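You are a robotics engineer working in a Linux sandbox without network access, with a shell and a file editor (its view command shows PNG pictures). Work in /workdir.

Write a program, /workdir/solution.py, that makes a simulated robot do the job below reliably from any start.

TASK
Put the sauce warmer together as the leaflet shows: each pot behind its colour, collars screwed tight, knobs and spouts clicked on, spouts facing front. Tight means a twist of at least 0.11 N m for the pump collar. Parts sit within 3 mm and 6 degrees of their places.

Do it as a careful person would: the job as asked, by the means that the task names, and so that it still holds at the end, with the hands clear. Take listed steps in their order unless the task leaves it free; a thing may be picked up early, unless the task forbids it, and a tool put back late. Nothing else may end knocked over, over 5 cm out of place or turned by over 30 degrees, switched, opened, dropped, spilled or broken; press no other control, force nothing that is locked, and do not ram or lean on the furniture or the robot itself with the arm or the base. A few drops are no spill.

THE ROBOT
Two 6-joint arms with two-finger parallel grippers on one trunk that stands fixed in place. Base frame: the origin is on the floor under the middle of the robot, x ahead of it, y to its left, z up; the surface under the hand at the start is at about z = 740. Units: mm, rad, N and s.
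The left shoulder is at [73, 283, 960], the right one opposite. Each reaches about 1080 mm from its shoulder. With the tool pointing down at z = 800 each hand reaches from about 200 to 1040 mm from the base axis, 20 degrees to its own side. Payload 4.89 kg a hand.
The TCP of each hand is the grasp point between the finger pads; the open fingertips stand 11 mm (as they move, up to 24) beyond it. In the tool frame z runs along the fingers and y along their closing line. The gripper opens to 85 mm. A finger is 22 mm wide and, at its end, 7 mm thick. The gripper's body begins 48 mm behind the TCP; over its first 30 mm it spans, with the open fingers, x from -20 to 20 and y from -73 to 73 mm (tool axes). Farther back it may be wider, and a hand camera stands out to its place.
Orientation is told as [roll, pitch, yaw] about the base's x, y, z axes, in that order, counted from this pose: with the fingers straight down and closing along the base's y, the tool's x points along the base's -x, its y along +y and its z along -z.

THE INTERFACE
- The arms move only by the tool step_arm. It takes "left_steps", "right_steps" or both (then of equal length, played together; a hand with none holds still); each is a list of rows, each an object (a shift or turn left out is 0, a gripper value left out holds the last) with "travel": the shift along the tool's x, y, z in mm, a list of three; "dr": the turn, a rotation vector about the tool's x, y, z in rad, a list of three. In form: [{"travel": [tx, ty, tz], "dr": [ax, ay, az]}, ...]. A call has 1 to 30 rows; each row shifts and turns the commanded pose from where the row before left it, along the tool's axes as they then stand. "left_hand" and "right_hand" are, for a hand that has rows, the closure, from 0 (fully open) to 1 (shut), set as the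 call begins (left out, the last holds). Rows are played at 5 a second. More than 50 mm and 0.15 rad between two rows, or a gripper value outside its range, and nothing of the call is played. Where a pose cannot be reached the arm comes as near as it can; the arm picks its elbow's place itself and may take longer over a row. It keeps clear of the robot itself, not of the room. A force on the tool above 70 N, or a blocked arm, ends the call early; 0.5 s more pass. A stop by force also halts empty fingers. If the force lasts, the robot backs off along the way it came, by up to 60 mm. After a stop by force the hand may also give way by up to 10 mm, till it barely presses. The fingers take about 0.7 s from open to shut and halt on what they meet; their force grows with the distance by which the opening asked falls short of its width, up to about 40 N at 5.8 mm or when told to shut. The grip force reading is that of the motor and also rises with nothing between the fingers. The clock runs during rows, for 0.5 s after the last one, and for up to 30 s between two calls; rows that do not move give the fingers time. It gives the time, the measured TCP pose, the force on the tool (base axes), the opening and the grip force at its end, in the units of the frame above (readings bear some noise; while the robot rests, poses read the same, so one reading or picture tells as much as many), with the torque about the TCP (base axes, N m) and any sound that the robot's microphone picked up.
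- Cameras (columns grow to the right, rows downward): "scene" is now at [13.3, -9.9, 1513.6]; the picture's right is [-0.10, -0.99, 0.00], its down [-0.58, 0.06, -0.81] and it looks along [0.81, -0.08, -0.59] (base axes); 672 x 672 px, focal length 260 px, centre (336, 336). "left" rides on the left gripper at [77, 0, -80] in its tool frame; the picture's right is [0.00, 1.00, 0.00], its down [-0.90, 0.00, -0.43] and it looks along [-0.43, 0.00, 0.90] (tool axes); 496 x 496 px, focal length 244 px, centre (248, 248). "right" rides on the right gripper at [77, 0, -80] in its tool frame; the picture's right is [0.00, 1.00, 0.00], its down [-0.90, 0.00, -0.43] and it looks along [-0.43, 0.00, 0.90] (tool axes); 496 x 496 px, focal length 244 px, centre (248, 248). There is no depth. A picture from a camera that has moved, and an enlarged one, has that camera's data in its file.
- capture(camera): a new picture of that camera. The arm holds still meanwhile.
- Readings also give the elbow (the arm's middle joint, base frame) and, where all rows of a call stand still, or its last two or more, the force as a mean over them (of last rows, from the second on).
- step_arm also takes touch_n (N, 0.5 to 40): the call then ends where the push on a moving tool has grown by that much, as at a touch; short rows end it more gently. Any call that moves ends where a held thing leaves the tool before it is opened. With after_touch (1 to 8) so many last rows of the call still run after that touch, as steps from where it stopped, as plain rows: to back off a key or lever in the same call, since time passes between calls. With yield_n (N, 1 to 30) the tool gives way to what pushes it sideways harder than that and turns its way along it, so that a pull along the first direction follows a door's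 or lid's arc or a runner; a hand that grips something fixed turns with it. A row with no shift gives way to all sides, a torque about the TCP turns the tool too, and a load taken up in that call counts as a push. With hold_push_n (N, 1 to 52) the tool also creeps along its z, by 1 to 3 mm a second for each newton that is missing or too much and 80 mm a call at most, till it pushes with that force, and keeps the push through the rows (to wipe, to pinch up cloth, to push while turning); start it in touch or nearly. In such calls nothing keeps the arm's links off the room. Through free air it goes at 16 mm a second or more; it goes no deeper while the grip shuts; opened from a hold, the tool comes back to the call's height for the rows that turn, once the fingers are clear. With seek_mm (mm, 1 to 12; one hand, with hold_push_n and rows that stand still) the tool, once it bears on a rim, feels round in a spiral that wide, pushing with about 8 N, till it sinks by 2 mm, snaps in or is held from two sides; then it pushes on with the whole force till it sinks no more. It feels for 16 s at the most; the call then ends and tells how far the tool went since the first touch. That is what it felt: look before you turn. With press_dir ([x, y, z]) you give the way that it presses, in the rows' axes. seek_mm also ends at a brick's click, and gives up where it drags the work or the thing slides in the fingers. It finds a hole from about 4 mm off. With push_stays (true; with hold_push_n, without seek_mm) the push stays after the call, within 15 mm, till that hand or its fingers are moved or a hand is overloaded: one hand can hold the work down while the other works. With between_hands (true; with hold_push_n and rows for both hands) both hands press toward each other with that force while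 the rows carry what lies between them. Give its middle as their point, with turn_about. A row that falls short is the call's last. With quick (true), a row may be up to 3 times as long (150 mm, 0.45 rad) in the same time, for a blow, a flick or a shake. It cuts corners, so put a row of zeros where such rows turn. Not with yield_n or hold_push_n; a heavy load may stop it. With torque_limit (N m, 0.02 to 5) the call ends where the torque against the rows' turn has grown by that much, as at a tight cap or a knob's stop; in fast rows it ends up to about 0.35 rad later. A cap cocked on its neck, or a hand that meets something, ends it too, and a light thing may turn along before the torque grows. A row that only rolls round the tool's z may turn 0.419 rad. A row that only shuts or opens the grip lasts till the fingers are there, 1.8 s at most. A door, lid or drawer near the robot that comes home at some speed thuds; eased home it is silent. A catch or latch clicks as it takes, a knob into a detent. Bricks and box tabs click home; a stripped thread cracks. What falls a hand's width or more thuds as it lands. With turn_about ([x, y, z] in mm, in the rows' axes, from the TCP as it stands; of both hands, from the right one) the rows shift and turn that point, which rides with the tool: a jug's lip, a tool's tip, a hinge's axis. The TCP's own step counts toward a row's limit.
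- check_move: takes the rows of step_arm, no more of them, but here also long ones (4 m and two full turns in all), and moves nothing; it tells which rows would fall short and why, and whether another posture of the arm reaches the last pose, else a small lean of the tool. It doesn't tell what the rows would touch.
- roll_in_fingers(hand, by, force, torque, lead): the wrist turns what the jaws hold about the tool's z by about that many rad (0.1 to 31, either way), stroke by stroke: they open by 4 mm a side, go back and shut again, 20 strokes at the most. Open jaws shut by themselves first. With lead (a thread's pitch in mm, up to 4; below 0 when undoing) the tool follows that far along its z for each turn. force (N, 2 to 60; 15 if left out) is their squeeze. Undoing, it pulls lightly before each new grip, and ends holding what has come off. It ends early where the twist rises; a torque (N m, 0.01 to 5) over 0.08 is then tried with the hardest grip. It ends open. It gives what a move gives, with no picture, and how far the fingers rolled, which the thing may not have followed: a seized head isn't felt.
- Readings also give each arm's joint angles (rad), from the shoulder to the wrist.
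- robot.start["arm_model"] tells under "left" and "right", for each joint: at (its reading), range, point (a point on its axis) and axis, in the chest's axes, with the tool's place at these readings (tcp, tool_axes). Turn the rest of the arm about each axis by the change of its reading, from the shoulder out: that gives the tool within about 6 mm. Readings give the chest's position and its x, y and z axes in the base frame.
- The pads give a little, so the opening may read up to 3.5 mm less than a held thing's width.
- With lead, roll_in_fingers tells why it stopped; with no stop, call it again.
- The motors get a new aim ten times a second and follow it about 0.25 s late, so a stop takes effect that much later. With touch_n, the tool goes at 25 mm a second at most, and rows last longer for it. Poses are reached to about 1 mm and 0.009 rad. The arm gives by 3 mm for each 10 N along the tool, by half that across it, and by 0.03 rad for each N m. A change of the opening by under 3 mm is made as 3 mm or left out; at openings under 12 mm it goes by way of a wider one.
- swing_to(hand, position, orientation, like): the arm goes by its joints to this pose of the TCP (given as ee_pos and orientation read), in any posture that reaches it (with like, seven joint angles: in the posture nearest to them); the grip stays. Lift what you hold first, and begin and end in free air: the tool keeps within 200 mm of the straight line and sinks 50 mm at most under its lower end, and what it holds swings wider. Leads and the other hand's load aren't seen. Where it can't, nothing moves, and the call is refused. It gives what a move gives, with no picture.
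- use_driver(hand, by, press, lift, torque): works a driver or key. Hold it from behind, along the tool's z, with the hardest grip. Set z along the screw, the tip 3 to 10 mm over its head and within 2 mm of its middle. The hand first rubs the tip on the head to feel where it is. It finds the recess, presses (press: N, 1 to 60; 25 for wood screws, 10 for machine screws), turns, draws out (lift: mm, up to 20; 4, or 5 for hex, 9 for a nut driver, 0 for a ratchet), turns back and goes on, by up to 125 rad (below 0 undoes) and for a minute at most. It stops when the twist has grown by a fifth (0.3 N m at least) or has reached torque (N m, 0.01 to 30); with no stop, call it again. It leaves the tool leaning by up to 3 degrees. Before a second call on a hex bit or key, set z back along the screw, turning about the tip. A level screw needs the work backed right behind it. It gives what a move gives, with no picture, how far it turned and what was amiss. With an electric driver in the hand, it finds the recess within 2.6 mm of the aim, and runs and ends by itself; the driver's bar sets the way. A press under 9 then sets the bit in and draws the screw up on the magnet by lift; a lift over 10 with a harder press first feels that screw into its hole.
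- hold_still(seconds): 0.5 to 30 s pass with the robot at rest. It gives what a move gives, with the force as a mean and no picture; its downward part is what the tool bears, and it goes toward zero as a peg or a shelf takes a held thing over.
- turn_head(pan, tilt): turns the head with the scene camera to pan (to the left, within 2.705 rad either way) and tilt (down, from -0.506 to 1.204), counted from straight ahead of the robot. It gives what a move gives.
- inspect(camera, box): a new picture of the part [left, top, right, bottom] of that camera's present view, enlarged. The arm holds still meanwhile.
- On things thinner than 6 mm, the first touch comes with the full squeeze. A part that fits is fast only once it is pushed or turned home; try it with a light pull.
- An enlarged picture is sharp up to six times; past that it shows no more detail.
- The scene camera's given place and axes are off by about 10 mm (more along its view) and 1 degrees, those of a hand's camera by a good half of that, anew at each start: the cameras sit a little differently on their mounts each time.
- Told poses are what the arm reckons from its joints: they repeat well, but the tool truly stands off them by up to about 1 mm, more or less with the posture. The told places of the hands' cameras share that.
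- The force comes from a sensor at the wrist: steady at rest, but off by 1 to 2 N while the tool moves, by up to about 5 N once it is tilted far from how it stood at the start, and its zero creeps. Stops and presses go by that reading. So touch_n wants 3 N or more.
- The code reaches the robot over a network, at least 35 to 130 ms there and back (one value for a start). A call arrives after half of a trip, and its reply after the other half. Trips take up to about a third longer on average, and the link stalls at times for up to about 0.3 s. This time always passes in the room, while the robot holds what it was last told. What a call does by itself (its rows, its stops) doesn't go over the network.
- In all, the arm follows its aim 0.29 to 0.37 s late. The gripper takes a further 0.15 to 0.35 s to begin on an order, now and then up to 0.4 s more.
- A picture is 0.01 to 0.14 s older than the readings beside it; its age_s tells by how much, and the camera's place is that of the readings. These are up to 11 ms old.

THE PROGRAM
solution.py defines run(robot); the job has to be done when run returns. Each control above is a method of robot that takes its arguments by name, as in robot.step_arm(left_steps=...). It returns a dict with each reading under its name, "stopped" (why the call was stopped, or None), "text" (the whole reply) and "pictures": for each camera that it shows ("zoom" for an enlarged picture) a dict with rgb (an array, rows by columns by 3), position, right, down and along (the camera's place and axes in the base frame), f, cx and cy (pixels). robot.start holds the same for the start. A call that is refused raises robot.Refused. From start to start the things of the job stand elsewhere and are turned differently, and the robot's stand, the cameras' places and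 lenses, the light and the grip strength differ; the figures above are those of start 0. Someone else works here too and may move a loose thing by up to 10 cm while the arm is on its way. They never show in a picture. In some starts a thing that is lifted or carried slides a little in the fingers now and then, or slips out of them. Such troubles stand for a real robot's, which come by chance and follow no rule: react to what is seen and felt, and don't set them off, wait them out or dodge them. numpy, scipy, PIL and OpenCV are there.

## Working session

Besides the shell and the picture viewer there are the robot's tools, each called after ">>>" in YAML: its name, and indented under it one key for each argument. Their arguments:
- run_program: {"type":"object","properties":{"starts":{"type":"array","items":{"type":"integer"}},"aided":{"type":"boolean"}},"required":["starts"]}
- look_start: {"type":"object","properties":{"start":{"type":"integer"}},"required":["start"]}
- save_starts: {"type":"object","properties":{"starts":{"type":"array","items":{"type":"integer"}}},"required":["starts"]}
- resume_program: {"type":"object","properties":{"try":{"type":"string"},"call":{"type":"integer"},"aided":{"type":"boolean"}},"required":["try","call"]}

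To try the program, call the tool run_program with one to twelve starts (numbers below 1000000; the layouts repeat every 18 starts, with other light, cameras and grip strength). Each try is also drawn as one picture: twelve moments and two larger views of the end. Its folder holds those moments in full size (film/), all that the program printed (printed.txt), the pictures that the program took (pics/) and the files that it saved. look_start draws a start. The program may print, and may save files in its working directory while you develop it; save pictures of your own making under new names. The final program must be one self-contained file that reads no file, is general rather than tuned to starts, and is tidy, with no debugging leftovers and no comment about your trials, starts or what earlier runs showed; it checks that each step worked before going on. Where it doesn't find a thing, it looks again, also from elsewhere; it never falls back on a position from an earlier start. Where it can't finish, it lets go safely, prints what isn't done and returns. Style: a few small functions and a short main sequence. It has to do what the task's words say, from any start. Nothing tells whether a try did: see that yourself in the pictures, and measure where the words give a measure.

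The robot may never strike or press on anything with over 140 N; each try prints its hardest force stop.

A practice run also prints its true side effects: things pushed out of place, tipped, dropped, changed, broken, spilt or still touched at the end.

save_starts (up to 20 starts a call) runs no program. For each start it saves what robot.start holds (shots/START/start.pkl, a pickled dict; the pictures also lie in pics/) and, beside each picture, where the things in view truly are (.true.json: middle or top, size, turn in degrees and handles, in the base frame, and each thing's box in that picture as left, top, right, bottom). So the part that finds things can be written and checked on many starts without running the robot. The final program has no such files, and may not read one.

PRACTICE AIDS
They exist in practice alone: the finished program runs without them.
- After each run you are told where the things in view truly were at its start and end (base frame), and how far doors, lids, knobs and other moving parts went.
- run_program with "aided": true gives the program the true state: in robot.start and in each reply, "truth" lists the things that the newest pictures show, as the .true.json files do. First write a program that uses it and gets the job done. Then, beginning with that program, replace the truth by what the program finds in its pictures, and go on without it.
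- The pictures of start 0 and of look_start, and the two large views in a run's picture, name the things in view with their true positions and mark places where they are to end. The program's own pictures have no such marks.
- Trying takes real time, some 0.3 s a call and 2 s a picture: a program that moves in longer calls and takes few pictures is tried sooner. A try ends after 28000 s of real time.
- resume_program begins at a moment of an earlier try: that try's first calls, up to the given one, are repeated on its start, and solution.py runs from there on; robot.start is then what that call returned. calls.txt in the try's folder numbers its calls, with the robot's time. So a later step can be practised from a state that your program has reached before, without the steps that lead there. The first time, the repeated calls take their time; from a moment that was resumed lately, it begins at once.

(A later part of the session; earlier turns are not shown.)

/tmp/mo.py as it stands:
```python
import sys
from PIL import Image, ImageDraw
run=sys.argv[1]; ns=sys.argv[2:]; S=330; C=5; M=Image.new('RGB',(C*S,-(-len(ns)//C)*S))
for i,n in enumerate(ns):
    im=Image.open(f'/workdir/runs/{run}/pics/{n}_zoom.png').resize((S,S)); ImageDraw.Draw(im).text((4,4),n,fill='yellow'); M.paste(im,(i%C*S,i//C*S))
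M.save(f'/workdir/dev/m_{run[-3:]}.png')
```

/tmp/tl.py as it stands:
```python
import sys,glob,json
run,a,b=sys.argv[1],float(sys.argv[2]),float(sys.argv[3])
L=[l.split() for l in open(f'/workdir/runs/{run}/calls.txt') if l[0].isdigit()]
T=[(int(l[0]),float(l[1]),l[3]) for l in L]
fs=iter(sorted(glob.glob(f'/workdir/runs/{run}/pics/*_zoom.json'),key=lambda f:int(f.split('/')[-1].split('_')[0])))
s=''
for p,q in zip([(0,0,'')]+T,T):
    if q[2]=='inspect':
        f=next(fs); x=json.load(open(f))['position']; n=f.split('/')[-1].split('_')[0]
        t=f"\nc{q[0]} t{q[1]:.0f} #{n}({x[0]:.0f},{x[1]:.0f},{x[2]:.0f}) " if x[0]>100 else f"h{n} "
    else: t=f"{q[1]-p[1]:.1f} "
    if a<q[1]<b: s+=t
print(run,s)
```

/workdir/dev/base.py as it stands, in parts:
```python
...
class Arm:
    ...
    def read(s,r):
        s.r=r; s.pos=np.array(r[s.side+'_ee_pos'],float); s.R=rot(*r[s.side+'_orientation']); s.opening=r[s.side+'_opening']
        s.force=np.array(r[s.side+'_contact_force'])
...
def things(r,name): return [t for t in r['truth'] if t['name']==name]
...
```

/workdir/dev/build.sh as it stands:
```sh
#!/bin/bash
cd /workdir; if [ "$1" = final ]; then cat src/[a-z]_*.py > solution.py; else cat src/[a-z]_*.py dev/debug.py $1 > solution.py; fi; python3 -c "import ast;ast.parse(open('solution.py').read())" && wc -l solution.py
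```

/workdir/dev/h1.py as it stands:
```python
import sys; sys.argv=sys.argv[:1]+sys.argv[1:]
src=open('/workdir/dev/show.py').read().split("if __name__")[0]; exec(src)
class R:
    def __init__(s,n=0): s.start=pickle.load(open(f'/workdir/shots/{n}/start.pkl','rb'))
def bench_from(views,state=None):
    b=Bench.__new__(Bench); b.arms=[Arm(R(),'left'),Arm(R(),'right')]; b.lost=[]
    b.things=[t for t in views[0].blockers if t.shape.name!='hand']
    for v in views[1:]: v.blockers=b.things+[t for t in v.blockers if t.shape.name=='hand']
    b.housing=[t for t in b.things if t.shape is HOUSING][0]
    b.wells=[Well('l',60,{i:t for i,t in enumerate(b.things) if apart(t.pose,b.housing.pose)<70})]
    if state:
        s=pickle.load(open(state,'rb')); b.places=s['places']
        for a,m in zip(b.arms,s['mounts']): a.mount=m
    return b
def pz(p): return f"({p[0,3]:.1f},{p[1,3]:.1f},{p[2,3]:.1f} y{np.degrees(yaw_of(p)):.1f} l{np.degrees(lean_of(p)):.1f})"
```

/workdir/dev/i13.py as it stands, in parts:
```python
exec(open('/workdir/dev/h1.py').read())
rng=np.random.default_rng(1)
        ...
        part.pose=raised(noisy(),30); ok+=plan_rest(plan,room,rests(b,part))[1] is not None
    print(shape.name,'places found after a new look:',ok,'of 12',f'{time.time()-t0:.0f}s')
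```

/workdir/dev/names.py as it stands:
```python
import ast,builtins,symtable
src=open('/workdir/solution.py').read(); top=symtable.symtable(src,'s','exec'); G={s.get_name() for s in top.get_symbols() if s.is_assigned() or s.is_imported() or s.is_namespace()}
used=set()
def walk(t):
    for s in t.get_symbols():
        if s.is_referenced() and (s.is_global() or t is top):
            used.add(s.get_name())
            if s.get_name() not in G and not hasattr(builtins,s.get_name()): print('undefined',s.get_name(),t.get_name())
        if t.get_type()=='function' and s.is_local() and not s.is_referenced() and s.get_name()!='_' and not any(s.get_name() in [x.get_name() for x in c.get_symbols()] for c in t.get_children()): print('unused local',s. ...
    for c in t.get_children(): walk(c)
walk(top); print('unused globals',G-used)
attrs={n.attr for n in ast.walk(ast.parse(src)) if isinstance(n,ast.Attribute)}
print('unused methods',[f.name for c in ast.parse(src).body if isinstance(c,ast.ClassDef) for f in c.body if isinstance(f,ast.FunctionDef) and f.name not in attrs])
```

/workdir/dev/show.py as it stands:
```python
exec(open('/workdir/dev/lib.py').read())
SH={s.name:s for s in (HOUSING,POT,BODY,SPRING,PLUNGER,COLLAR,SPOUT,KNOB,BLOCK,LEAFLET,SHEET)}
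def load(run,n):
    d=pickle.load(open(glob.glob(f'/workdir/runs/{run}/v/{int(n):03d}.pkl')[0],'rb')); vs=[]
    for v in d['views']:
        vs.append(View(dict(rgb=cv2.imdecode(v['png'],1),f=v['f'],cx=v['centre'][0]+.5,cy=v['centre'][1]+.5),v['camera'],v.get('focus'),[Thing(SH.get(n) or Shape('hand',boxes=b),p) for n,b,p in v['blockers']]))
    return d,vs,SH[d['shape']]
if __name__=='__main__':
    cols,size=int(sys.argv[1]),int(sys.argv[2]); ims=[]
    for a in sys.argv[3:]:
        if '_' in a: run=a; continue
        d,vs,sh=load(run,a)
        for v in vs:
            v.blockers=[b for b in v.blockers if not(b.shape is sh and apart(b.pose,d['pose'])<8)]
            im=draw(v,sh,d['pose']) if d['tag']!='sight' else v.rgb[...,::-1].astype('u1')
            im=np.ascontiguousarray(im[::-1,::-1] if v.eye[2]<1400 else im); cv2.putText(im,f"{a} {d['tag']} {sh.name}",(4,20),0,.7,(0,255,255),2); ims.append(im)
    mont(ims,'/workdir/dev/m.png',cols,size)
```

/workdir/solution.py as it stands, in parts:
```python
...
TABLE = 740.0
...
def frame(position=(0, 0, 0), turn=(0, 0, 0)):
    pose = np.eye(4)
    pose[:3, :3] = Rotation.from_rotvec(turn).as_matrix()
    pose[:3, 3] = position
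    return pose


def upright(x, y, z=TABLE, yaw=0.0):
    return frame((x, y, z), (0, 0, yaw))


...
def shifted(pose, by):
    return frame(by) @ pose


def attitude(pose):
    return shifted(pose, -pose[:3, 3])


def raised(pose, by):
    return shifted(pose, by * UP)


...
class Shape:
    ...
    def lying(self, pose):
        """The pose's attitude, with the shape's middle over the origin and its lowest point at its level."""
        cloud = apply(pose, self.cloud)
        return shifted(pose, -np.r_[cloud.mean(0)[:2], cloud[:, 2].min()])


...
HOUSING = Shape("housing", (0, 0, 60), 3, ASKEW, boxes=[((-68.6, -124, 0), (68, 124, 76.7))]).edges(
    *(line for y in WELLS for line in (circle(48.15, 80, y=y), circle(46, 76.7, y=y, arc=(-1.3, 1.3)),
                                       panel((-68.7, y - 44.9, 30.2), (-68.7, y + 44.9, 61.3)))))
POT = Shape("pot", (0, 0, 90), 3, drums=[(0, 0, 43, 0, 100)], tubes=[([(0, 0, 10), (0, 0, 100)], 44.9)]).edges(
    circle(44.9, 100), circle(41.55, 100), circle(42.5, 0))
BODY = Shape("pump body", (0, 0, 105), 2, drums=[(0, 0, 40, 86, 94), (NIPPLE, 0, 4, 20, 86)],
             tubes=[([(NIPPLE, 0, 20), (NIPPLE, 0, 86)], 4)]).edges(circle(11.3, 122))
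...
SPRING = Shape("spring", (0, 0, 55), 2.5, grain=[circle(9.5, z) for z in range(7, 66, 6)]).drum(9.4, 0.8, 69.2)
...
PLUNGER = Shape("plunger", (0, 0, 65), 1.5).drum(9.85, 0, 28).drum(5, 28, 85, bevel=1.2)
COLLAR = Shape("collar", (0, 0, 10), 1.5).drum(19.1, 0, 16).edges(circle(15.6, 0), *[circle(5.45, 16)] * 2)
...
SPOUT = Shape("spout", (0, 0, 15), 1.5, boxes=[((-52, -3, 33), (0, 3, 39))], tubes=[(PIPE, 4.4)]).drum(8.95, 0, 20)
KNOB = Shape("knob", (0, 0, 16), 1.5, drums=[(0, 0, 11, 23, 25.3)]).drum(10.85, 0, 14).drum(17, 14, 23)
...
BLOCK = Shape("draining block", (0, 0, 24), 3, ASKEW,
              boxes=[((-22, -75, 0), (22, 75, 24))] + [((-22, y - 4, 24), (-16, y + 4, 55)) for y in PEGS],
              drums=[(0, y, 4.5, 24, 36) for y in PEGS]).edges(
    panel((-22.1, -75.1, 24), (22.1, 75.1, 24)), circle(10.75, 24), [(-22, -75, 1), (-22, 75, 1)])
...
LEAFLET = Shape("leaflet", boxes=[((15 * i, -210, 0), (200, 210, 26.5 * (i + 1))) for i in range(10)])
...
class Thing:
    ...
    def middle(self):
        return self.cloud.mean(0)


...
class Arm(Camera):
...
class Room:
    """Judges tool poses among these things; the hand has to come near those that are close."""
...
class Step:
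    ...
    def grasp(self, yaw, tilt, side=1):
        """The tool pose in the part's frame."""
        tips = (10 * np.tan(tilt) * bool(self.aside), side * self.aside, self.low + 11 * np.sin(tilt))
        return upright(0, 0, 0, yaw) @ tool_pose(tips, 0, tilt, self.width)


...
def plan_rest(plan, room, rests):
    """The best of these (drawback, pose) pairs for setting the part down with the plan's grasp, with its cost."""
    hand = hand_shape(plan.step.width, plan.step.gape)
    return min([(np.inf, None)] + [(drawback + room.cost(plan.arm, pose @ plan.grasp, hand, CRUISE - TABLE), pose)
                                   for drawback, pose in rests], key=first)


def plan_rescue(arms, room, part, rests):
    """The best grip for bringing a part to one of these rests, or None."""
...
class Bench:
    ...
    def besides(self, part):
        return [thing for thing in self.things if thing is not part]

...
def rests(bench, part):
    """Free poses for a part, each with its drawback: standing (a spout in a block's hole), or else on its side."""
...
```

```bash
cd /workdir; cat > dev/i14.py <<'EOF'
exec(open('/workdir/dev/h1.py').read())
k=int(sys.argv[1]); rng=np.random.default_rng(k)
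U=lambda s,x,y,z=TABLE,yaw=0: Thing(s,upright(x,y,z,np.radians(yaw)))
for shape,lean in ((KNOB,1.2),(COLLAR,1.57),(SPRING,1.57),(PLUNGER,1.65),(SPOUT,1.57),(POT,1.55),(BODY,1.33),(BODY,2.57))[k::2]:
    b=Bench.__new__(Bench); b.arms=[Arm(R(),'left'),Arm(R(),'right')]; b.lost=[]; b.wells=[]
    b.things=[U(HOUSING,864,-17),U(BLOCK,765,273),U(BLOCK,749,-245),U(LEAFLET,1024,-17)]
    mid=[t.middle[:2]+(25,0) for t in b.things[:3]]+[np.array(p) for p in ((867,-227),(965,358),(676,147),(903,201),(700,51),(699,201),(749,-36),(707,-133))]
    b.places=[upright(*(a+c)/2) for a,c in combinations_with_replacement(mid,2)]
    att=frame(turn=Rotation.from_euler('ZYZ',(rng.uniform(0,6.28),lean,np.pi/2)).as_rotvec())
    base=shifted(shape.lying(att),(rng.uniform(850,900),rng.uniform(300,400),TABLE))
    noisy=lambda: frame(base[:3,3],rng.normal(0,0.01,3))@attitude(base)
    part=Thing(shape,noisy()); b.things.append(part); room=Room(b.besides(part),()); t0=time.time()
    plan=plan_rescue(b.arms,room,part,rests(b,part)); ok=0
    if not plan: print(shape.name,lean,'no plan'); continue
    for i in range(8):
        part.pose=raised(noisy(),30); p=replace(plan,grasp=plan.grasp@frame(rng.normal(0,0.3,3),rng.normal(0,0.005,3))); ok+=plan_rest(p,room,rests(b,part))[1] is not None
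    print(shape.name,lean,'places:',ok,'of 8',f'{time.time()-t0:.0f}s')
EOF
OMP_NUM_THREADS=1 python3 dev/i14.py 0 > /tmp/a.txt & OMP_NUM_THREADS=1 python3 dev/i14.py 1; wait; cat /tmp/a.txt; dev/build.sh final; python3 dev/names.py | grep -v "^unused local"; awk 'length>120{print FILENAME": "FNR}' solution.py; diff <(cat dev/src_036/[a-z]_*.py) solution.py; rm -rf dev/src_037; cp -r src dev/src_037; md5sum solution.py
```

```text
collar 1.57 places: 8 of 8 3s
plunger 1.65 places: 8 of 8 9s
pot 1.55 places: 8 of 8 1s
pump body 2.57 no plan
knob 1.2 places: 8 of 8 5s
spring 1.57 places: 8 of 8 9s
spout 1.57 places: 8 of 8 10s
pump body 1.33 places: 8 of 8 14s
1630 solution.py
unused globals {'run'}
unused methods []
802c802
<             yaws = np.arctan2(along[1], along[0]) + np.array(ANY[::3 if abs(along[2]) > 0.98 else 12])
---
>             yaws = ANY[::3] if abs(along[2]) > 0.98 else np.arctan2(along[1], along[0]) + np.array([0, np.pi])
1306c1306
<     for yaw in toward + np.array(ANY[::3 if lean > 2.95 else 24]):
---
>     for yaw in ANY[::3] if lean > 2.95 else [toward]:
de23b7ac09e991679ebfd0b1b52c1ef9  solution.py
```

>>> run_program:
  starts: [134,135,136,137,138,139,140,141]

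```text
start 134: the program ran to its end; ended at 902 s after 470 calls; force stops 0; side effects: none; picture: runs/037_start134/film.png
truly, at the start (base frame, mm): sauce warmer housing middle [814.0, 127.0, 780.0], turned -87.0 degrees; brown sauce pot middle [862.0, -122.0, 790.0], turned -92.0 degrees; pump body middle [920.0, 474.0, 801.0], turned -9.0 degrees; pump spring middle [925.0, 179.0, 775.0], turned 7.0 degrees; plunger middle [785.0, 354.0, 786.0], turned -98.0 degrees; orange sauce pot middle [891.0, 344.0, 790.0], turned -99.0 degrees; pump body middle [793.0, -277.0, 801.0], turned -179.0 degrees; pump spring middle [709.0, 0.0, 775.0], turned 72.0 degrees; plunger middle [698.0, -127.0, 786.0], turned -108.0 degrees; pump collar middle [661.0, 190.0, 748.0], turned -110.0 degrees; spout middle [766.0, 409.0, 785.0], turned -98.0 degrees; pump knob middle [718.0, 304.0, 753.0], turned 90.0 degrees; pump collar middle [694.0, 82.0, 748.0], turned -100.0 degrees; spout middle [658.0, -169.0, 785.0], turned -108.0 degrees; pump knob middle [630.0, 80.0, 753.0], turned 60.0 degrees; draining block middle [698.0, -127.0, 768.0], turned -108.0 degrees
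truly, at the end (base frame, mm): sauce warmer housing middle [814.0, 127.0, 780.0], turned -87.0 degrees; brown sauce pot middle [812.0, 187.0, 802.0], turned -76.0 degrees; pump body middle [812.0, 186.0, 819.0], turned -86.0 degrees; pump spring middle [819.0, 67.0, 797.0], turned 33.0 degrees; plunger middle [811.0, 186.0, 874.0], turned -102.0 degrees; orange sauce pot middle [819.0, 67.0, 802.0], turned -110.0 degrees; pump body middle [820.0, 66.0, 819.0], turned -87.0 degrees; pump spring middle [812.0, 186.0, 797.0], turned 67.0 degrees; plunger middle [819.0, 66.0, 874.0], turned -86.0 degrees; pump collar middle [820.0, 66.0, 876.0], turned -106.0 degrees; spout middle [752.0, 182.0, 878.0], turned -86.0 degrees; pump knob middle [811.0, 186.0, 918.0], turned 92.0 degrees; pump collar middle [812.0, 186.0, 876.0], turned -110.0 degrees; spout middle [760.0, 63.0, 878.0], turned -87.0 degrees; pump knob middle [819.0, 66.0, 918.0], turned 64.0 degrees

start 135: the program ran to its end; ended at 1256 s after 612 calls; force stops 0; side effects: none; picture: runs/037_start135/film.png
truly, at the start (base frame, mm): sauce warmer housing middle [876.0, 48.0, 780.0], turned -76.0 degrees; brown sauce pot middle [916.0, -160.0, 790.0], turned -93.0 degrees; pump body middle [946.0, 426.0, 801.0], turned 91.0 degrees; pump spring middle [698.0, 53.0, 775.0], turned 171.0 degrees; plunger middle [840.0, 304.0, 786.0], turned -87.0 degrees; orange sauce pot middle [978.0, 291.0, 790.0], turned -84.0 degrees; pump body middle [993.0, -316.0, 801.0], turned 87.0 degrees; pump spring middle [735.0, -409.0, 775.0], turned 117.0 degrees; plunger middle [770.0, -242.0, 786.0], turned -89.0 degrees; pump collar middle [705.0, 124.0, 748.0], turned -180.0 degrees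; spout middle [812.0, 354.0, 785.0], turned -87.0 degrees; pump knob middle [684.0, 189.0, 753.0], turned -134.0 degrees; pump collar middle [702.0, -53.0, 748.0], turned -72.0 degrees; spout middle [745.0, -294.0, 785.0], turned -89.0 degrees; pump knob middle [694.0, -139.0, 753.0], turned -95.0 degrees; draining block middle [840.0, 304.0, 768.0], turned -87.0 degrees
truly, at the end (base frame, mm): sauce warmer housing middle [876.0, 48.0, 780.0], turned -76.0 degrees; brown sauce pot middle [863.0, 106.0, 802.0], turned -80.0 degrees; pump body middle [864.0, 106.0, 819.0], turned -75.0 degrees; pump spring middle [865.0, 106.0, 797.0], turned 154.0 degrees; plunger middle [864.0, 106.0, 874.0], turned -106.0 degrees; orange sauce pot middle [891.0, -9.0, 802.0], turned -137.0 degrees; pump body middle [892.0, -9.0, 819.0], turned -76.0 degrees; plunger middle [892.0, -9.0, 874.0], turned -62.0 degrees; pump collar middle [864.0, 106.0, 876.0], turned -163.0 degrees; spout middle [807.0, 90.0, 878.0], turned -74.0 degrees; pump knob middle [864.0, 106.0, 918.0], turned -138.0 degrees; pump collar middle [892.0, -9.0, 876.0], turned -73.0 degrees; spout middle [834.0, -23.0, 878.0], turned -77.0 degrees; pump knob middle [892.0, -9.0, 918.0], turned -80.0 degrees

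start 136: the program ran to its end; ended at 1220 s after 588 calls; force stops 0; side effects: none; picture: runs/037_start136/film.png
truly, at the start (base frame, mm): sauce warmer housing middle [875.0, 20.0, 780.0], turned -92.0 degrees; brown sauce pot middle [907.0, -197.0, 790.0], turned -93.0 degrees; pump body middle [889.0, 481.0, 801.0], turned -76.0 degrees; pump spring middle [1053.0, 303.0, 775.0], turned -63.0 degrees; plunger middle [794.0, 326.0, 786.0], turned -80.0 degrees; orange sauce pot middle [907.0, 276.0, 790.0], turned -87.0 degrees; pump body middle [977.0, -421.0, 801.0], turned 4.0 degrees; pump spring middle [954.0, -295.0, 775.0], turned 34.0 degrees; plunger middle [777.0, -234.0, 786.0], turned -75.0 degrees; pump collar middle [720.0, 83.0, 748.0], turned -68.0 degrees; spout middle [759.0, 372.0, 785.0], turned -80.0 degrees; pump knob middle [686.0, 214.0, 753.0], turned 2.0 degrees; pump collar middle [736.0, -16.0, 748.0], turned -122.0 degrees; spout middle [765.0, -291.0, 785.0], turned -75.0 degrees; pump knob middle [676.0, -85.0, 753.0], turned -98.0 degrees; draining block middle [794.0, 326.0, 768.0], turned -80.0 degrees
truly, at the end (base frame, mm): sauce warmer housing middle [875.0, 20.0, 780.0], turned -92.0 degrees; brown sauce pot middle [878.0, 79.0, 802.0], turned -99.0 degrees; pump body middle [879.0, 79.0, 819.0], turned -92.0 degrees; pump spring middle [879.0, 78.0, 797.0], turned -47.0 degrees; plunger middle [880.0, 79.0, 874.0], turned -78.0 degrees; orange sauce pot middle [873.0, -39.0, 802.0], turned -100.0 degrees; pump body middle [872.0, -38.0, 819.0], turned -92.0 degrees; plunger middle [872.0, -38.0, 874.0], turned -61.0 degrees; pump collar middle [879.0, 79.0, 876.0], turned -56.0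 degrees; spout middle [820.0, 81.0, 878.0], turned -92.0 degrees; pump knob middle [880.0, 79.0, 918.0], turned 0.0 degrees; pump collar middle [872.0, -38.0, 876.0], turned -120.0 degrees; spout middle [812.0, -37.0, 878.0], turned -92.0 degrees; pump knob middle [872.0, -38.0, 918.0], turned -100.0 degrees

start 137: the program ran to its end; ended at 977 s after 476 calls; force stops 0; side effects: none; picture: runs/037_start137/film.png
truly, at the start (base frame, mm): sauce warmer housing middle [836.0, 102.0, 780.0], turned -79.0 degrees; brown sauce pot middle [890.0, -130.0, 790.0], turned 21.0 degrees; pump body middle [912.0, 467.0, 801.0], turned 59.0 degrees; pump spring middle [613.0, 305.0, 775.0], turned 83.0 degrees; plunger middle [782.0, 392.0, 786.0], turned -99.0 degrees; orange sauce pot middle [901.0, 330.0, 790.0], turned -95.0 degrees; pump body middle [947.0, -282.0, 801.0], turned -129.0 degrees; pump spring middle [801.0, -210.0, 775.0], turned 48.0 degrees; plunger middle [743.0, -137.0, 786.0], turned -91.0 degrees; pump collar middle [699.0, 226.0, 748.0], turned -65.0 degrees; spout middle [765.0, 447.0, 785.0], turned -99.0 degrees; pump knob middle [617.0, 139.0, 753.0], turned -82.0 degrees; pump collar middle [649.0, 15.0, 748.0], turned 163.0 degrees; spout middle [717.0, -188.0, 785.0], turned -91.0 degrees; pump knob middle [655.0, -73.0, 753.0], turned -98.0 degrees; draining block middle [743.0, -137.0, 768.0], turned -91.0 degrees
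truly, at the end (base frame, mm): sauce warmer housing middle [836.0, 102.0, 780.0], turned -79.0 degrees; brown sauce pot middle [826.0, 161.0, 802.0], turned 30.0 degrees; pump body middle [826.0, 161.0, 819.0], turned -79.0 degrees; pump spring middle [827.0, 160.0, 797.0], turned 101.0 degrees; plunger middle [827.0, 160.0, 874.0], turned -80.0 degrees; orange sauce pot middle [849.0, 42.0, 802.0], turned -159.0 degrees; pump body middle [850.0, 42.0, 819.0], turned -79.0 degrees; pump spring middle [849.0, 41.0, 797.0], turned 65.0 degrees; plunger middle [849.0, 41.0, 874.0], turned -80.0 degrees; pump collar middle [850.0, 42.0, 876.0], turned -70.0 degrees; spout middle [768.0, 149.0, 878.0], turned -79.0 degrees; pump knob middle [827.0, 160.0, 918.0], turned -71.0 degrees; pump collar middle [826.0, 161.0, 876.0], turned 175.0 degrees; spout middle [791.0, 30.0, 878.0], turned -79.0 degrees; pump knob middle [849.0, 41.0, 918.0], turned -87.0 degrees

start 138: the program ran to its end; ended at 1056 s after 528 calls; force stops 0; side effects: none; picture: runs/037_start138/film.png
truly, at the start (base frame, mm): sauce warmer housing middle [873.0, 32.0, 780.0], turned -77.0 degrees; brown sauce pot middle [923.0, -219.0, 790.0], turned -110.0 degrees; pump body middle [901.0, 483.0, 801.0], turned -5.0 degrees; pump spring middle [822.0, 443.0, 775.0], turned 161.0 degrees; plunger middle [809.0, 285.0, 786.0], turned -95.0 degrees; orange sauce pot middle [914.0, 292.0, 790.0], turned -120.0 degrees; pump body middle [790.0, -364.0, 801.0], turned 117.0 degrees; pump spring middle [669.0, 15.0, 775.0], turned 74.0 degrees; plunger middle [798.0, -208.0, 786.0], turned -84.0 degrees; pump collar middle [690.0, 83.0, 748.0], turned -73.0 degrees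; spout middle [787.0, 338.0, 785.0], turned -95.0 degrees; pump knob middle [727.0, 215.0, 753.0], turned -67.0 degrees; pump collar middle [742.0, 21.0, 748.0], turned -91.0 degrees; spout middle [778.0, -262.0, 785.0], turned -84.0 degrees; pump knob middle [725.0, -112.0, 753.0], turned -145.0 degrees; draining block middle [809.0, 285.0, 768.0], turned -95.0 degrees
truly, at the end (base frame, mm): sauce warmer housing middle [873.0, 32.0, 780.0], turned -77.0 degrees; brown sauce pot middle [861.0, 90.0, 802.0], turned -94.0 degrees; pump body middle [862.0, 89.0, 819.0], turned -78.0 degrees; pump spring middle [888.0, -26.0, 797.0], turned 160.0 degrees; plunger middle [861.0, 90.0, 874.0], turned -108.0 degrees; orange sauce pot middle [888.0, -26.0, 802.0], turned -138.0 degrees; pump body middle [889.0, -26.0, 819.0], turned -78.0 degrees; pump spring middle [861.0, 90.0, 797.0], turned 88.0 degrees; plunger middle [888.0, -27.0, 874.0], turned -61.0 degrees; pump collar middle [862.0, 89.0, 876.0], turned -61.0 degrees; spout middle [803.0, 77.0, 878.0], turned -78.0 degrees; pump knob middle [861.0, 90.0, 918.0], turned -70.0 degrees; pump collar middle [889.0, -26.0, 876.0], turned -92.0 degrees; spout middle [831.0, -39.0, 878.0], turned -78.0 degrees; pump knob middle [888.0, -27.0, 918.0], turned -133.0 degrees

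start 139: the program ran to its end; ended at 999 s after 496 calls; force stops 0; side effects: none; picture: runs/037_start139/film.png
truly, at the start (base frame, mm): sauce warmer housing middle [853.0, -24.0, 780.0], turned -73.0 degrees; brown sauce pot middle [880.0, -243.0, 790.0], turned -98.0 degrees; pump body middle [963.0, 364.0, 801.0], turned 14.0 degrees; pump spring middle [817.0, 366.0, 775.0], turned 132.0 degrees; plunger middle [714.0, 262.0, 786.0], turned -77.0 degrees; orange sauce pot middle [863.0, 208.0, 790.0], turned 10.0 degrees; pump body middle [893.0, -404.0, 801.0], turned 124.0 degrees; pump spring middle [626.0, -182.0, 775.0], turned -164.0 degrees; plunger middle [766.0, -307.0, 786.0], turned -96.0 degrees; pump collar middle [642.0, 0.0, 748.0], turned -104.0 degrees; spout middle [677.0, 306.0, 785.0], turned -77.0 degrees; pump knob middle [639.0, 139.0, 753.0], turned -72.0 degrees; pump collar middle [667.0, -61.0, 748.0], turned 172.0 degrees; spout middle [735.0, -355.0, 785.0], turned -96.0 degrees; pump knob middle [678.0, -198.0, 753.0], turned -56.0 degrees; draining block middle [714.0, 262.0, 768.0], turned -77.0 degrees
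truly, at the end (base frame, mm): sauce warmer housing middle [853.0, -24.0, 780.0], turned -73.0 degrees; brown sauce pot middle [836.0, 34.0, 802.0], turned -91.0 degrees; pump body middle [837.0, 34.0, 819.0], turned -73.0 degrees; pump spring middle [837.0, 34.0, 797.0], turned 107.0 degrees; plunger middle [837.0, 34.0, 874.0], turned -87.0 degrees; orange sauce pot middle [872.0, -80.0, 802.0], turned -19.0 degrees; pump body middle [873.0, -80.0, 819.0], turned -72.0 degrees; plunger middle [873.0, -80.0, 874.0], turned -72.0 degrees; pump collar middle [837.0, 34.0, 876.0], turned -83.0 degrees; spout middle [780.0, 16.0, 878.0], turned -73.0 degrees; pump knob middle [873.0, -80.0, 918.0], turned -102.0 degrees; pump collar middle [873.0, -80.0, 876.0], turned 160.0 degrees; spout middle [816.0, -99.0, 878.0], turned -72.0 degrees; pump knob middle [837.0, 34.0, 918.0], turned -39.0 degrees

start 140: the program ran to its end; ended at 1043 s after 497 calls; force stops 0; side effects: none; picture: runs/037_start140/film.png
truly, at the start (base frame, mm): sauce warmer housing middle [847.0, -24.0, 780.0], turned -90.0 degrees; brown sauce pot middle [887.0, -246.0, 790.0], turned -94.0 degrees; pump body middle [698.0, 430.0, 801.0], turned -119.0 degrees; pump spring middle [837.0, 351.0, 775.0], turned 122.0 degrees; plunger middle [768.0, 232.0, 786.0], turned -79.0 degrees; orange sauce pot middle [903.0, 225.0, 790.0], turned -71.0 degrees; pump body middle [882.0, -377.0, 801.0], turned 25.0 degrees; pump spring middle [738.0, -163.0, 775.0], turned -58.0 degrees; plunger middle [751.0, -313.0, 786.0], turned -99.0 degrees; pump collar middle [708.0, 20.0, 748.0], turned -74.0 degrees; spout middle [733.0, 278.0, 785.0], turned -79.0 degrees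; pump knob middle [630.0, 137.0, 753.0], turned -36.0 degrees; pump collar middle [796.0, -187.0, 748.0], turned -89.0 degrees; spout middle [717.0, -360.0, 785.0], turned -99.0 degrees; pump knob middle [632.0, -133.0, 753.0], turned -67.0 degrees; draining block middle [751.0, -313.0, 768.0], turned -99.0 degrees
truly, at the end (base frame, mm): sauce warmer housing middle [847.0, -24.0, 780.0], turned -90.0 degrees; brown sauce pot middle [848.0, 35.0, 802.0], turned -83.0 degrees; pump body middle [848.0, 35.0, 819.0], turned -90.0 degrees; plunger middle [848.0, 35.0, 874.0], turned -92.0 degrees; orange sauce pot middle [849.0, -83.0, 802.0], turned -87.0 degrees; pump body middle [850.0, -84.0, 819.0], turned -90.0 degrees; pump spring middle [849.0, -83.0, 797.0], turned -65.0 degrees; plunger middle [850.0, -84.0, 874.0], turned -90.0 degrees; pump collar middle [848.0, 35.0, 876.0], turned -74.0 degrees; spout middle [788.0, 34.0, 878.0], turned -90.0 degrees; pump knob middle [848.0, 35.0, 918.0], turned -37.0 degrees; pump collar middle [850.0, -84.0, 876.0], turned -135.0 degrees; spout middle [790.0, -84.0, 878.0], turned -90.0 degrees; pump knob middle [850.0, -84.0, 918.0], turned -69.0 degrees

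start 141: the program ran to its end; ended at 2587 s after 1089 calls; force stops 0; side effects: none; picture: runs/037_start141/film.png
truly, at the start (base frame, mm): sauce warmer housing middle [894.0, 176.0, 780.0], turned -103.0 degrees; brown sauce pot middle [952.0, -42.0, 790.0], turned -97.0 degrees; pump body middle [958.0, 596.0, 801.0], turned 149.0 degrees; pump spring middle [674.0, 66.0, 775.0], turned -125.0 degrees; plunger middle [829.0, 421.0, 786.0], turned -97.0 degrees; orange sauce pot middle [935.0, 408.0, 790.0], turned -82.0 degrees; pump body middle [883.0, -247.0, 801.0], turned -41.0 degrees; pump spring middle [774.0, -188.0, 775.0], turned -130.0 degrees; plunger middle [842.0, -68.0, 786.0], turned -94.0 degrees; pump collar middle [745.0, 266.0, 748.0], turned 58.0 degrees; spout middle [810.0, 476.0, 785.0], turned -97.0 degrees; pump knob middle [663.0, 374.0, 753.0], turned -98.0 degrees; pump collar middle [701.0, 192.0, 748.0], turned 171.0 degrees; spout middle [813.0, -117.0, 785.0], turned -94.0 degrees; pump knob middle [767.0, 2.0, 753.0], turned -11.0 degrees; draining block middle [829.0, 421.0, 768.0], turned -97.0 degrees
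truly, at the end (base frame, mm): sauce warmer housing middle [894.0, 176.0, 780.0], turned -103.0 degrees; brown sauce pot middle [909.0, 234.0, 802.0], turned -103.0 degrees; pump body middle [909.0, 235.0, 819.0], turned -103.0 degrees; pump spring middle [908.0, 235.0, 797.0], turned -102.0 degrees; plunger middle [910.0, 235.0, 874.0], turned -103.0 degrees; orange sauce pot middle [882.0, 116.0, 802.0], turned -110.0 degrees; pump body middle [883.0, 116.0, 819.0], turned -103.0 degrees; plunger middle [882.0, 116.0, 874.0], turned -88.0 degrees; pump collar middle [909.0, 235.0, 876.0], turned 62.0 degrees; spout middle [866.0, -48.0, 761.0], turned 131.0 degrees; pump knob middle [663.0, 374.0, 753.0], turned -98.0 degrees; pump collar middle [883.0, 116.0, 876.0], turned 160.0 degrees; spout middle [851.0, 248.0, 878.0], turned -103.0 degrees; pump knob middle [767.0, 2.0, 753.0], turned -11.0 degrees
Trouble with the left pump body: the fingers do not hold the pump body.
Trouble with the left pump body: there is no clear way for the arm.
Trouble with the right spout: the fingers do not hold the spout.
Trouble with the right spout: the fingers do not hold the spout.
Trouble with the right spout: the fingers do not hold the spout.
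Trouble with the right spout: no hand can bring the spout to its place.
Trouble with the right spout: no hand can bring the spout to its place.
Trouble with the right spout: the fingers do not hold the spout.
Trouble with the right spout: the fingers do not hold the spout.
Trouble with the right spout: the fingers do not hold the spout.
Not done: the right spout and all that follows.
```

```bash
cd /workdir; md5sum solution.py runs/037_start141/solution.py; python3 /tmp/tl.py 037_start141 1000 1700 | cut -c1-130 | head -90; python3 - <<'EOF'
import glob
from PIL import Image, ImageDraw
S=400; M=Image.new('RGB',(4*S,2*S))
for i,s in enumerate(range(134,142)):
    f=sorted(glob.glob(f'/workdir/runs/037_start{s}/pics/*_zoom.png'),key=lambda f:int(f.split('/')[-1].split('_')[0]))[-1]
    im=Image.open(f).convert('RGB').rotate(180).resize((S,S)); ImageDraw.Draw(im).text((4,4),str(s),fill='yellow'); M.paste(im,(i%4*S,i//4*S))
M.save('/workdir/dev/m.png')
EOF
```

```text
de23b7ac09e991679ebfd0b1b52c1ef9  solution.py
de23b7ac09e991679ebfd0b1b52c1ef9  runs/037_start141/solution.py
037_start141 2.9 1.6 1.5 4.6 
c499 t1008 #547(769,284,1001) 
c500 t1009 #548(769,284,1001) 1.6 1.1 1.5 2.1 4.5 1.7 1.7 1.7 
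c509 t1024 #557(769,266,1004) 2.2 
c511 t1027 #559(798,260,1075) 1.1 3.2 
c514 t1031 #563(759,483,981) 1.6 
c516 t1033 #565(757,482,921) 1.2 2.8 1.3 1.5 1.3 1.3 1.6 4.4 h574 h575 h576 h577 h578 h579 h580 h581 h582 h583 h584 h585 h586 4.8 
c539 t1054 #588(729,600,953) 3.3 
c541 t1058 #590(749,488,987) 3.3 
c543 t1061 #592(750,372,954) 31.3 5.4 
c546 t1098 #596(832,577,955) 1.6 
c548 t1100 #598(832,577,896) 1.1 2.7 1.5 1.6 4.6 
c554 t1111 #604(693,186,916) 1.6 1.8 1.3 1.3 4.6 
c560 t1122 #610(641,357,953) 3.3 
c562 t1125 #612(615,247,986) 3.3 
c564 t1128 #614(572,141,953) 20.5 4.9 
c567 t1154 #618(706,267,964) 1.5 
c569 t1156 #620(706,268,903) 1.2 3.2 1.3 1.6 6.7 2.4 
c576 t1172 #627(756,30,836) 4.7 
c578 t1177 #629(646,-242,1036) 5.7 
c580 t1183 #631(756,30,836) 1.5 2.1 1.3 1.5 3.5 
c586 t1193 #637(828,82,952) 5.9 5.5 
c589 t1204 #640(774,-98,986) 3.3 
c591 t1208 #642(812,-206,954) 30.9 2.9 
c594 t1241 #646(806,-122,956) 1.5 
c596 t1243 #648(806,-122,897) 1.2 2.9 1.4 1.6 4.7 
c602 t1255 #654(752,-134,843) 
c603 t1255 #655(752,-134,843) 1.5 2.2 1.3 1.2 4.8 
c609 t1266 #661(718,1,956) 3.3 
c611 t1269 #663(772,-100,985) 3.3 
c613 t1273 #665(811,-206,956) 30.9 2.9 
c616 t1307 #669(789,-121,959) 1.6 
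c618 t1308 #671(789,-120,898) 1.2 2.9 1.3 1.4 1.3 1.7 5.7 h679 h680 h681 h682 h683 h684 h685 h686 h687 h688 h689 h690 h691 6.2 
c640 t1332 #693(719,3,957) 3.3 
c642 t1335 #695(773,-99,986) 3.3 
c644 t1338 #697(812,-205,957) 31.0 3.0 
c647 t1372 #701(797,-109,957) 1.6 
c649 t1374 #703(797,-108,897) 1.3 2.9 1.5 1.5 3.6 
c655 t1385 #709(758,-142,845) 
c656 t1385 #710(758,-142,845) 1.6 1.8 1.6 1.2 4.6 
c662 t1396 #716(717,2,956) 3.3 
c664 t1400 #718(771,-99,986) 3.3 
c666 t1403 #720(810,-206,956) 31.0 2.7 
c669 t1436 #723(779,-124,949) 1.6 
c671 t1438 #725(779,-124,888) 1.2 2.9 1.3 1.5 3.2 
c677 t1448 #732(754,-146,874) 
c678 t1448 #733(754,-146,874) 1.6 2.1 1.3 1.7 4.0 
c684 t1459 #739(717,1,955) 3.3 
c686 t1463 #741(772,-99,986) 3.4 
c688 t1466 #743(810,-206,955) 30.9 2.9 
c691 t1500 #746(788,-120,958) 1.6 
c693 t1502 #748(788,-119,899) 1.3 2.9 1.5 1.5 3.2 
c699 t1512 #754(759,-141,886) 5.4 
c701 t1517 #756(668,138,1019) 6.6 
c703 t1524 #759(759,-141,886) 1.7 1.8 1.3 1.7 3.8 
c709 t1534 #765(718,1,956) 3.4 
c711 t1538 #767(771,-99,985) 3.3 
c713 t1541 #769(811,-206,955) 30.9 2.9 
c716 t1575 #772(788,-118,959) 1.5 
c718 t1577 #774(788,-118,899) 1.3 2.9 1.5 1.5 1.7 1.3 1.7 5.5 h783 h784 h785 h786 h787 h788 h789 h790 h791 h792 h793 h794 h795 6.5
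c741 t1602 #797(758,7,957) 3.1 
c743 t1605 #800(782,-108,971) 3.1 
c745 t1608 #802(850,-203,956) 30.5 3.3 
c748 t1642 #805(816,-56,917) 1.7 
c750 t1644 #807(816,-56,858) 1.3 3.1 1.9 1.5 5.3 
c756 t1657 #813(721,65,888) 1.5 1.9 1.3 1.3 5.3 
c762 t1668 #819(571,158,954) 3.3 
c764 t1672 #821(651,77,986) 3.4 
c766 t1675 #823(717,-16,954) 21.9 
```

View /workdir/dev/m.png

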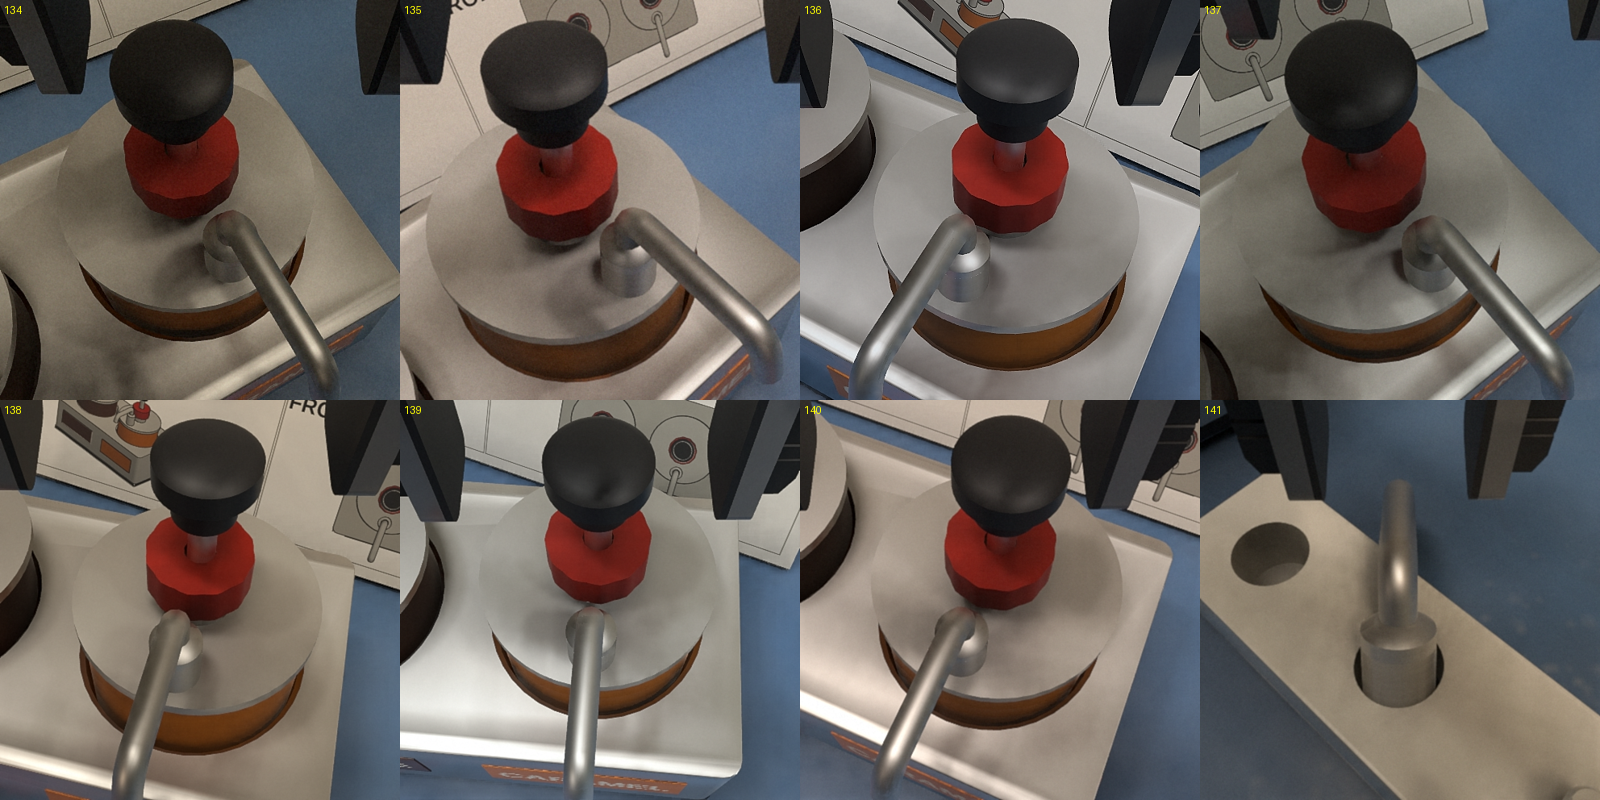

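```bash
cd /workdir; python3 /tmp/mo.py 037_start141 565 590 614 642 671 695 741 774 800 821; grep -n -i "trial\|start [0-9]\|open(\|pickle\|truth" solution.py
```

```text
(no output)
```

View /workdir/dev/m_141.png

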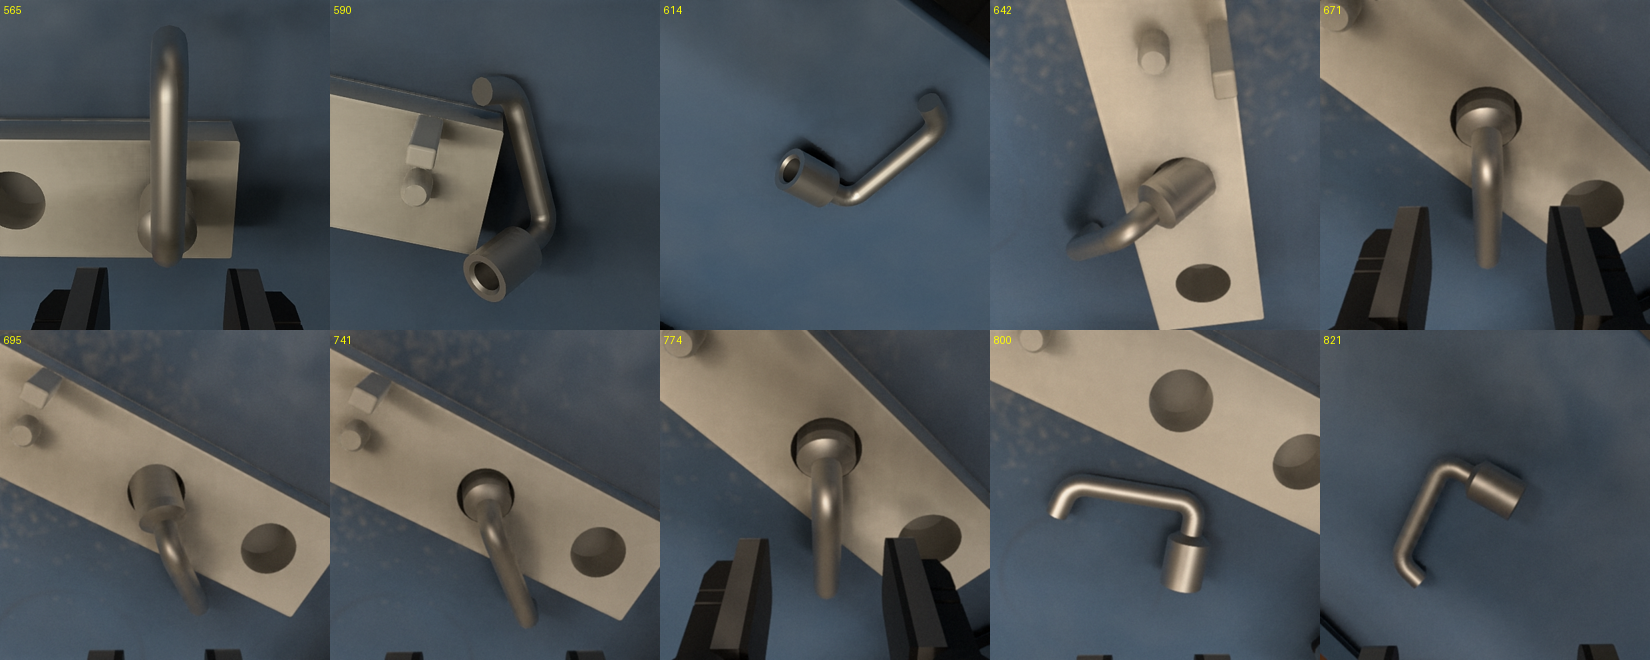

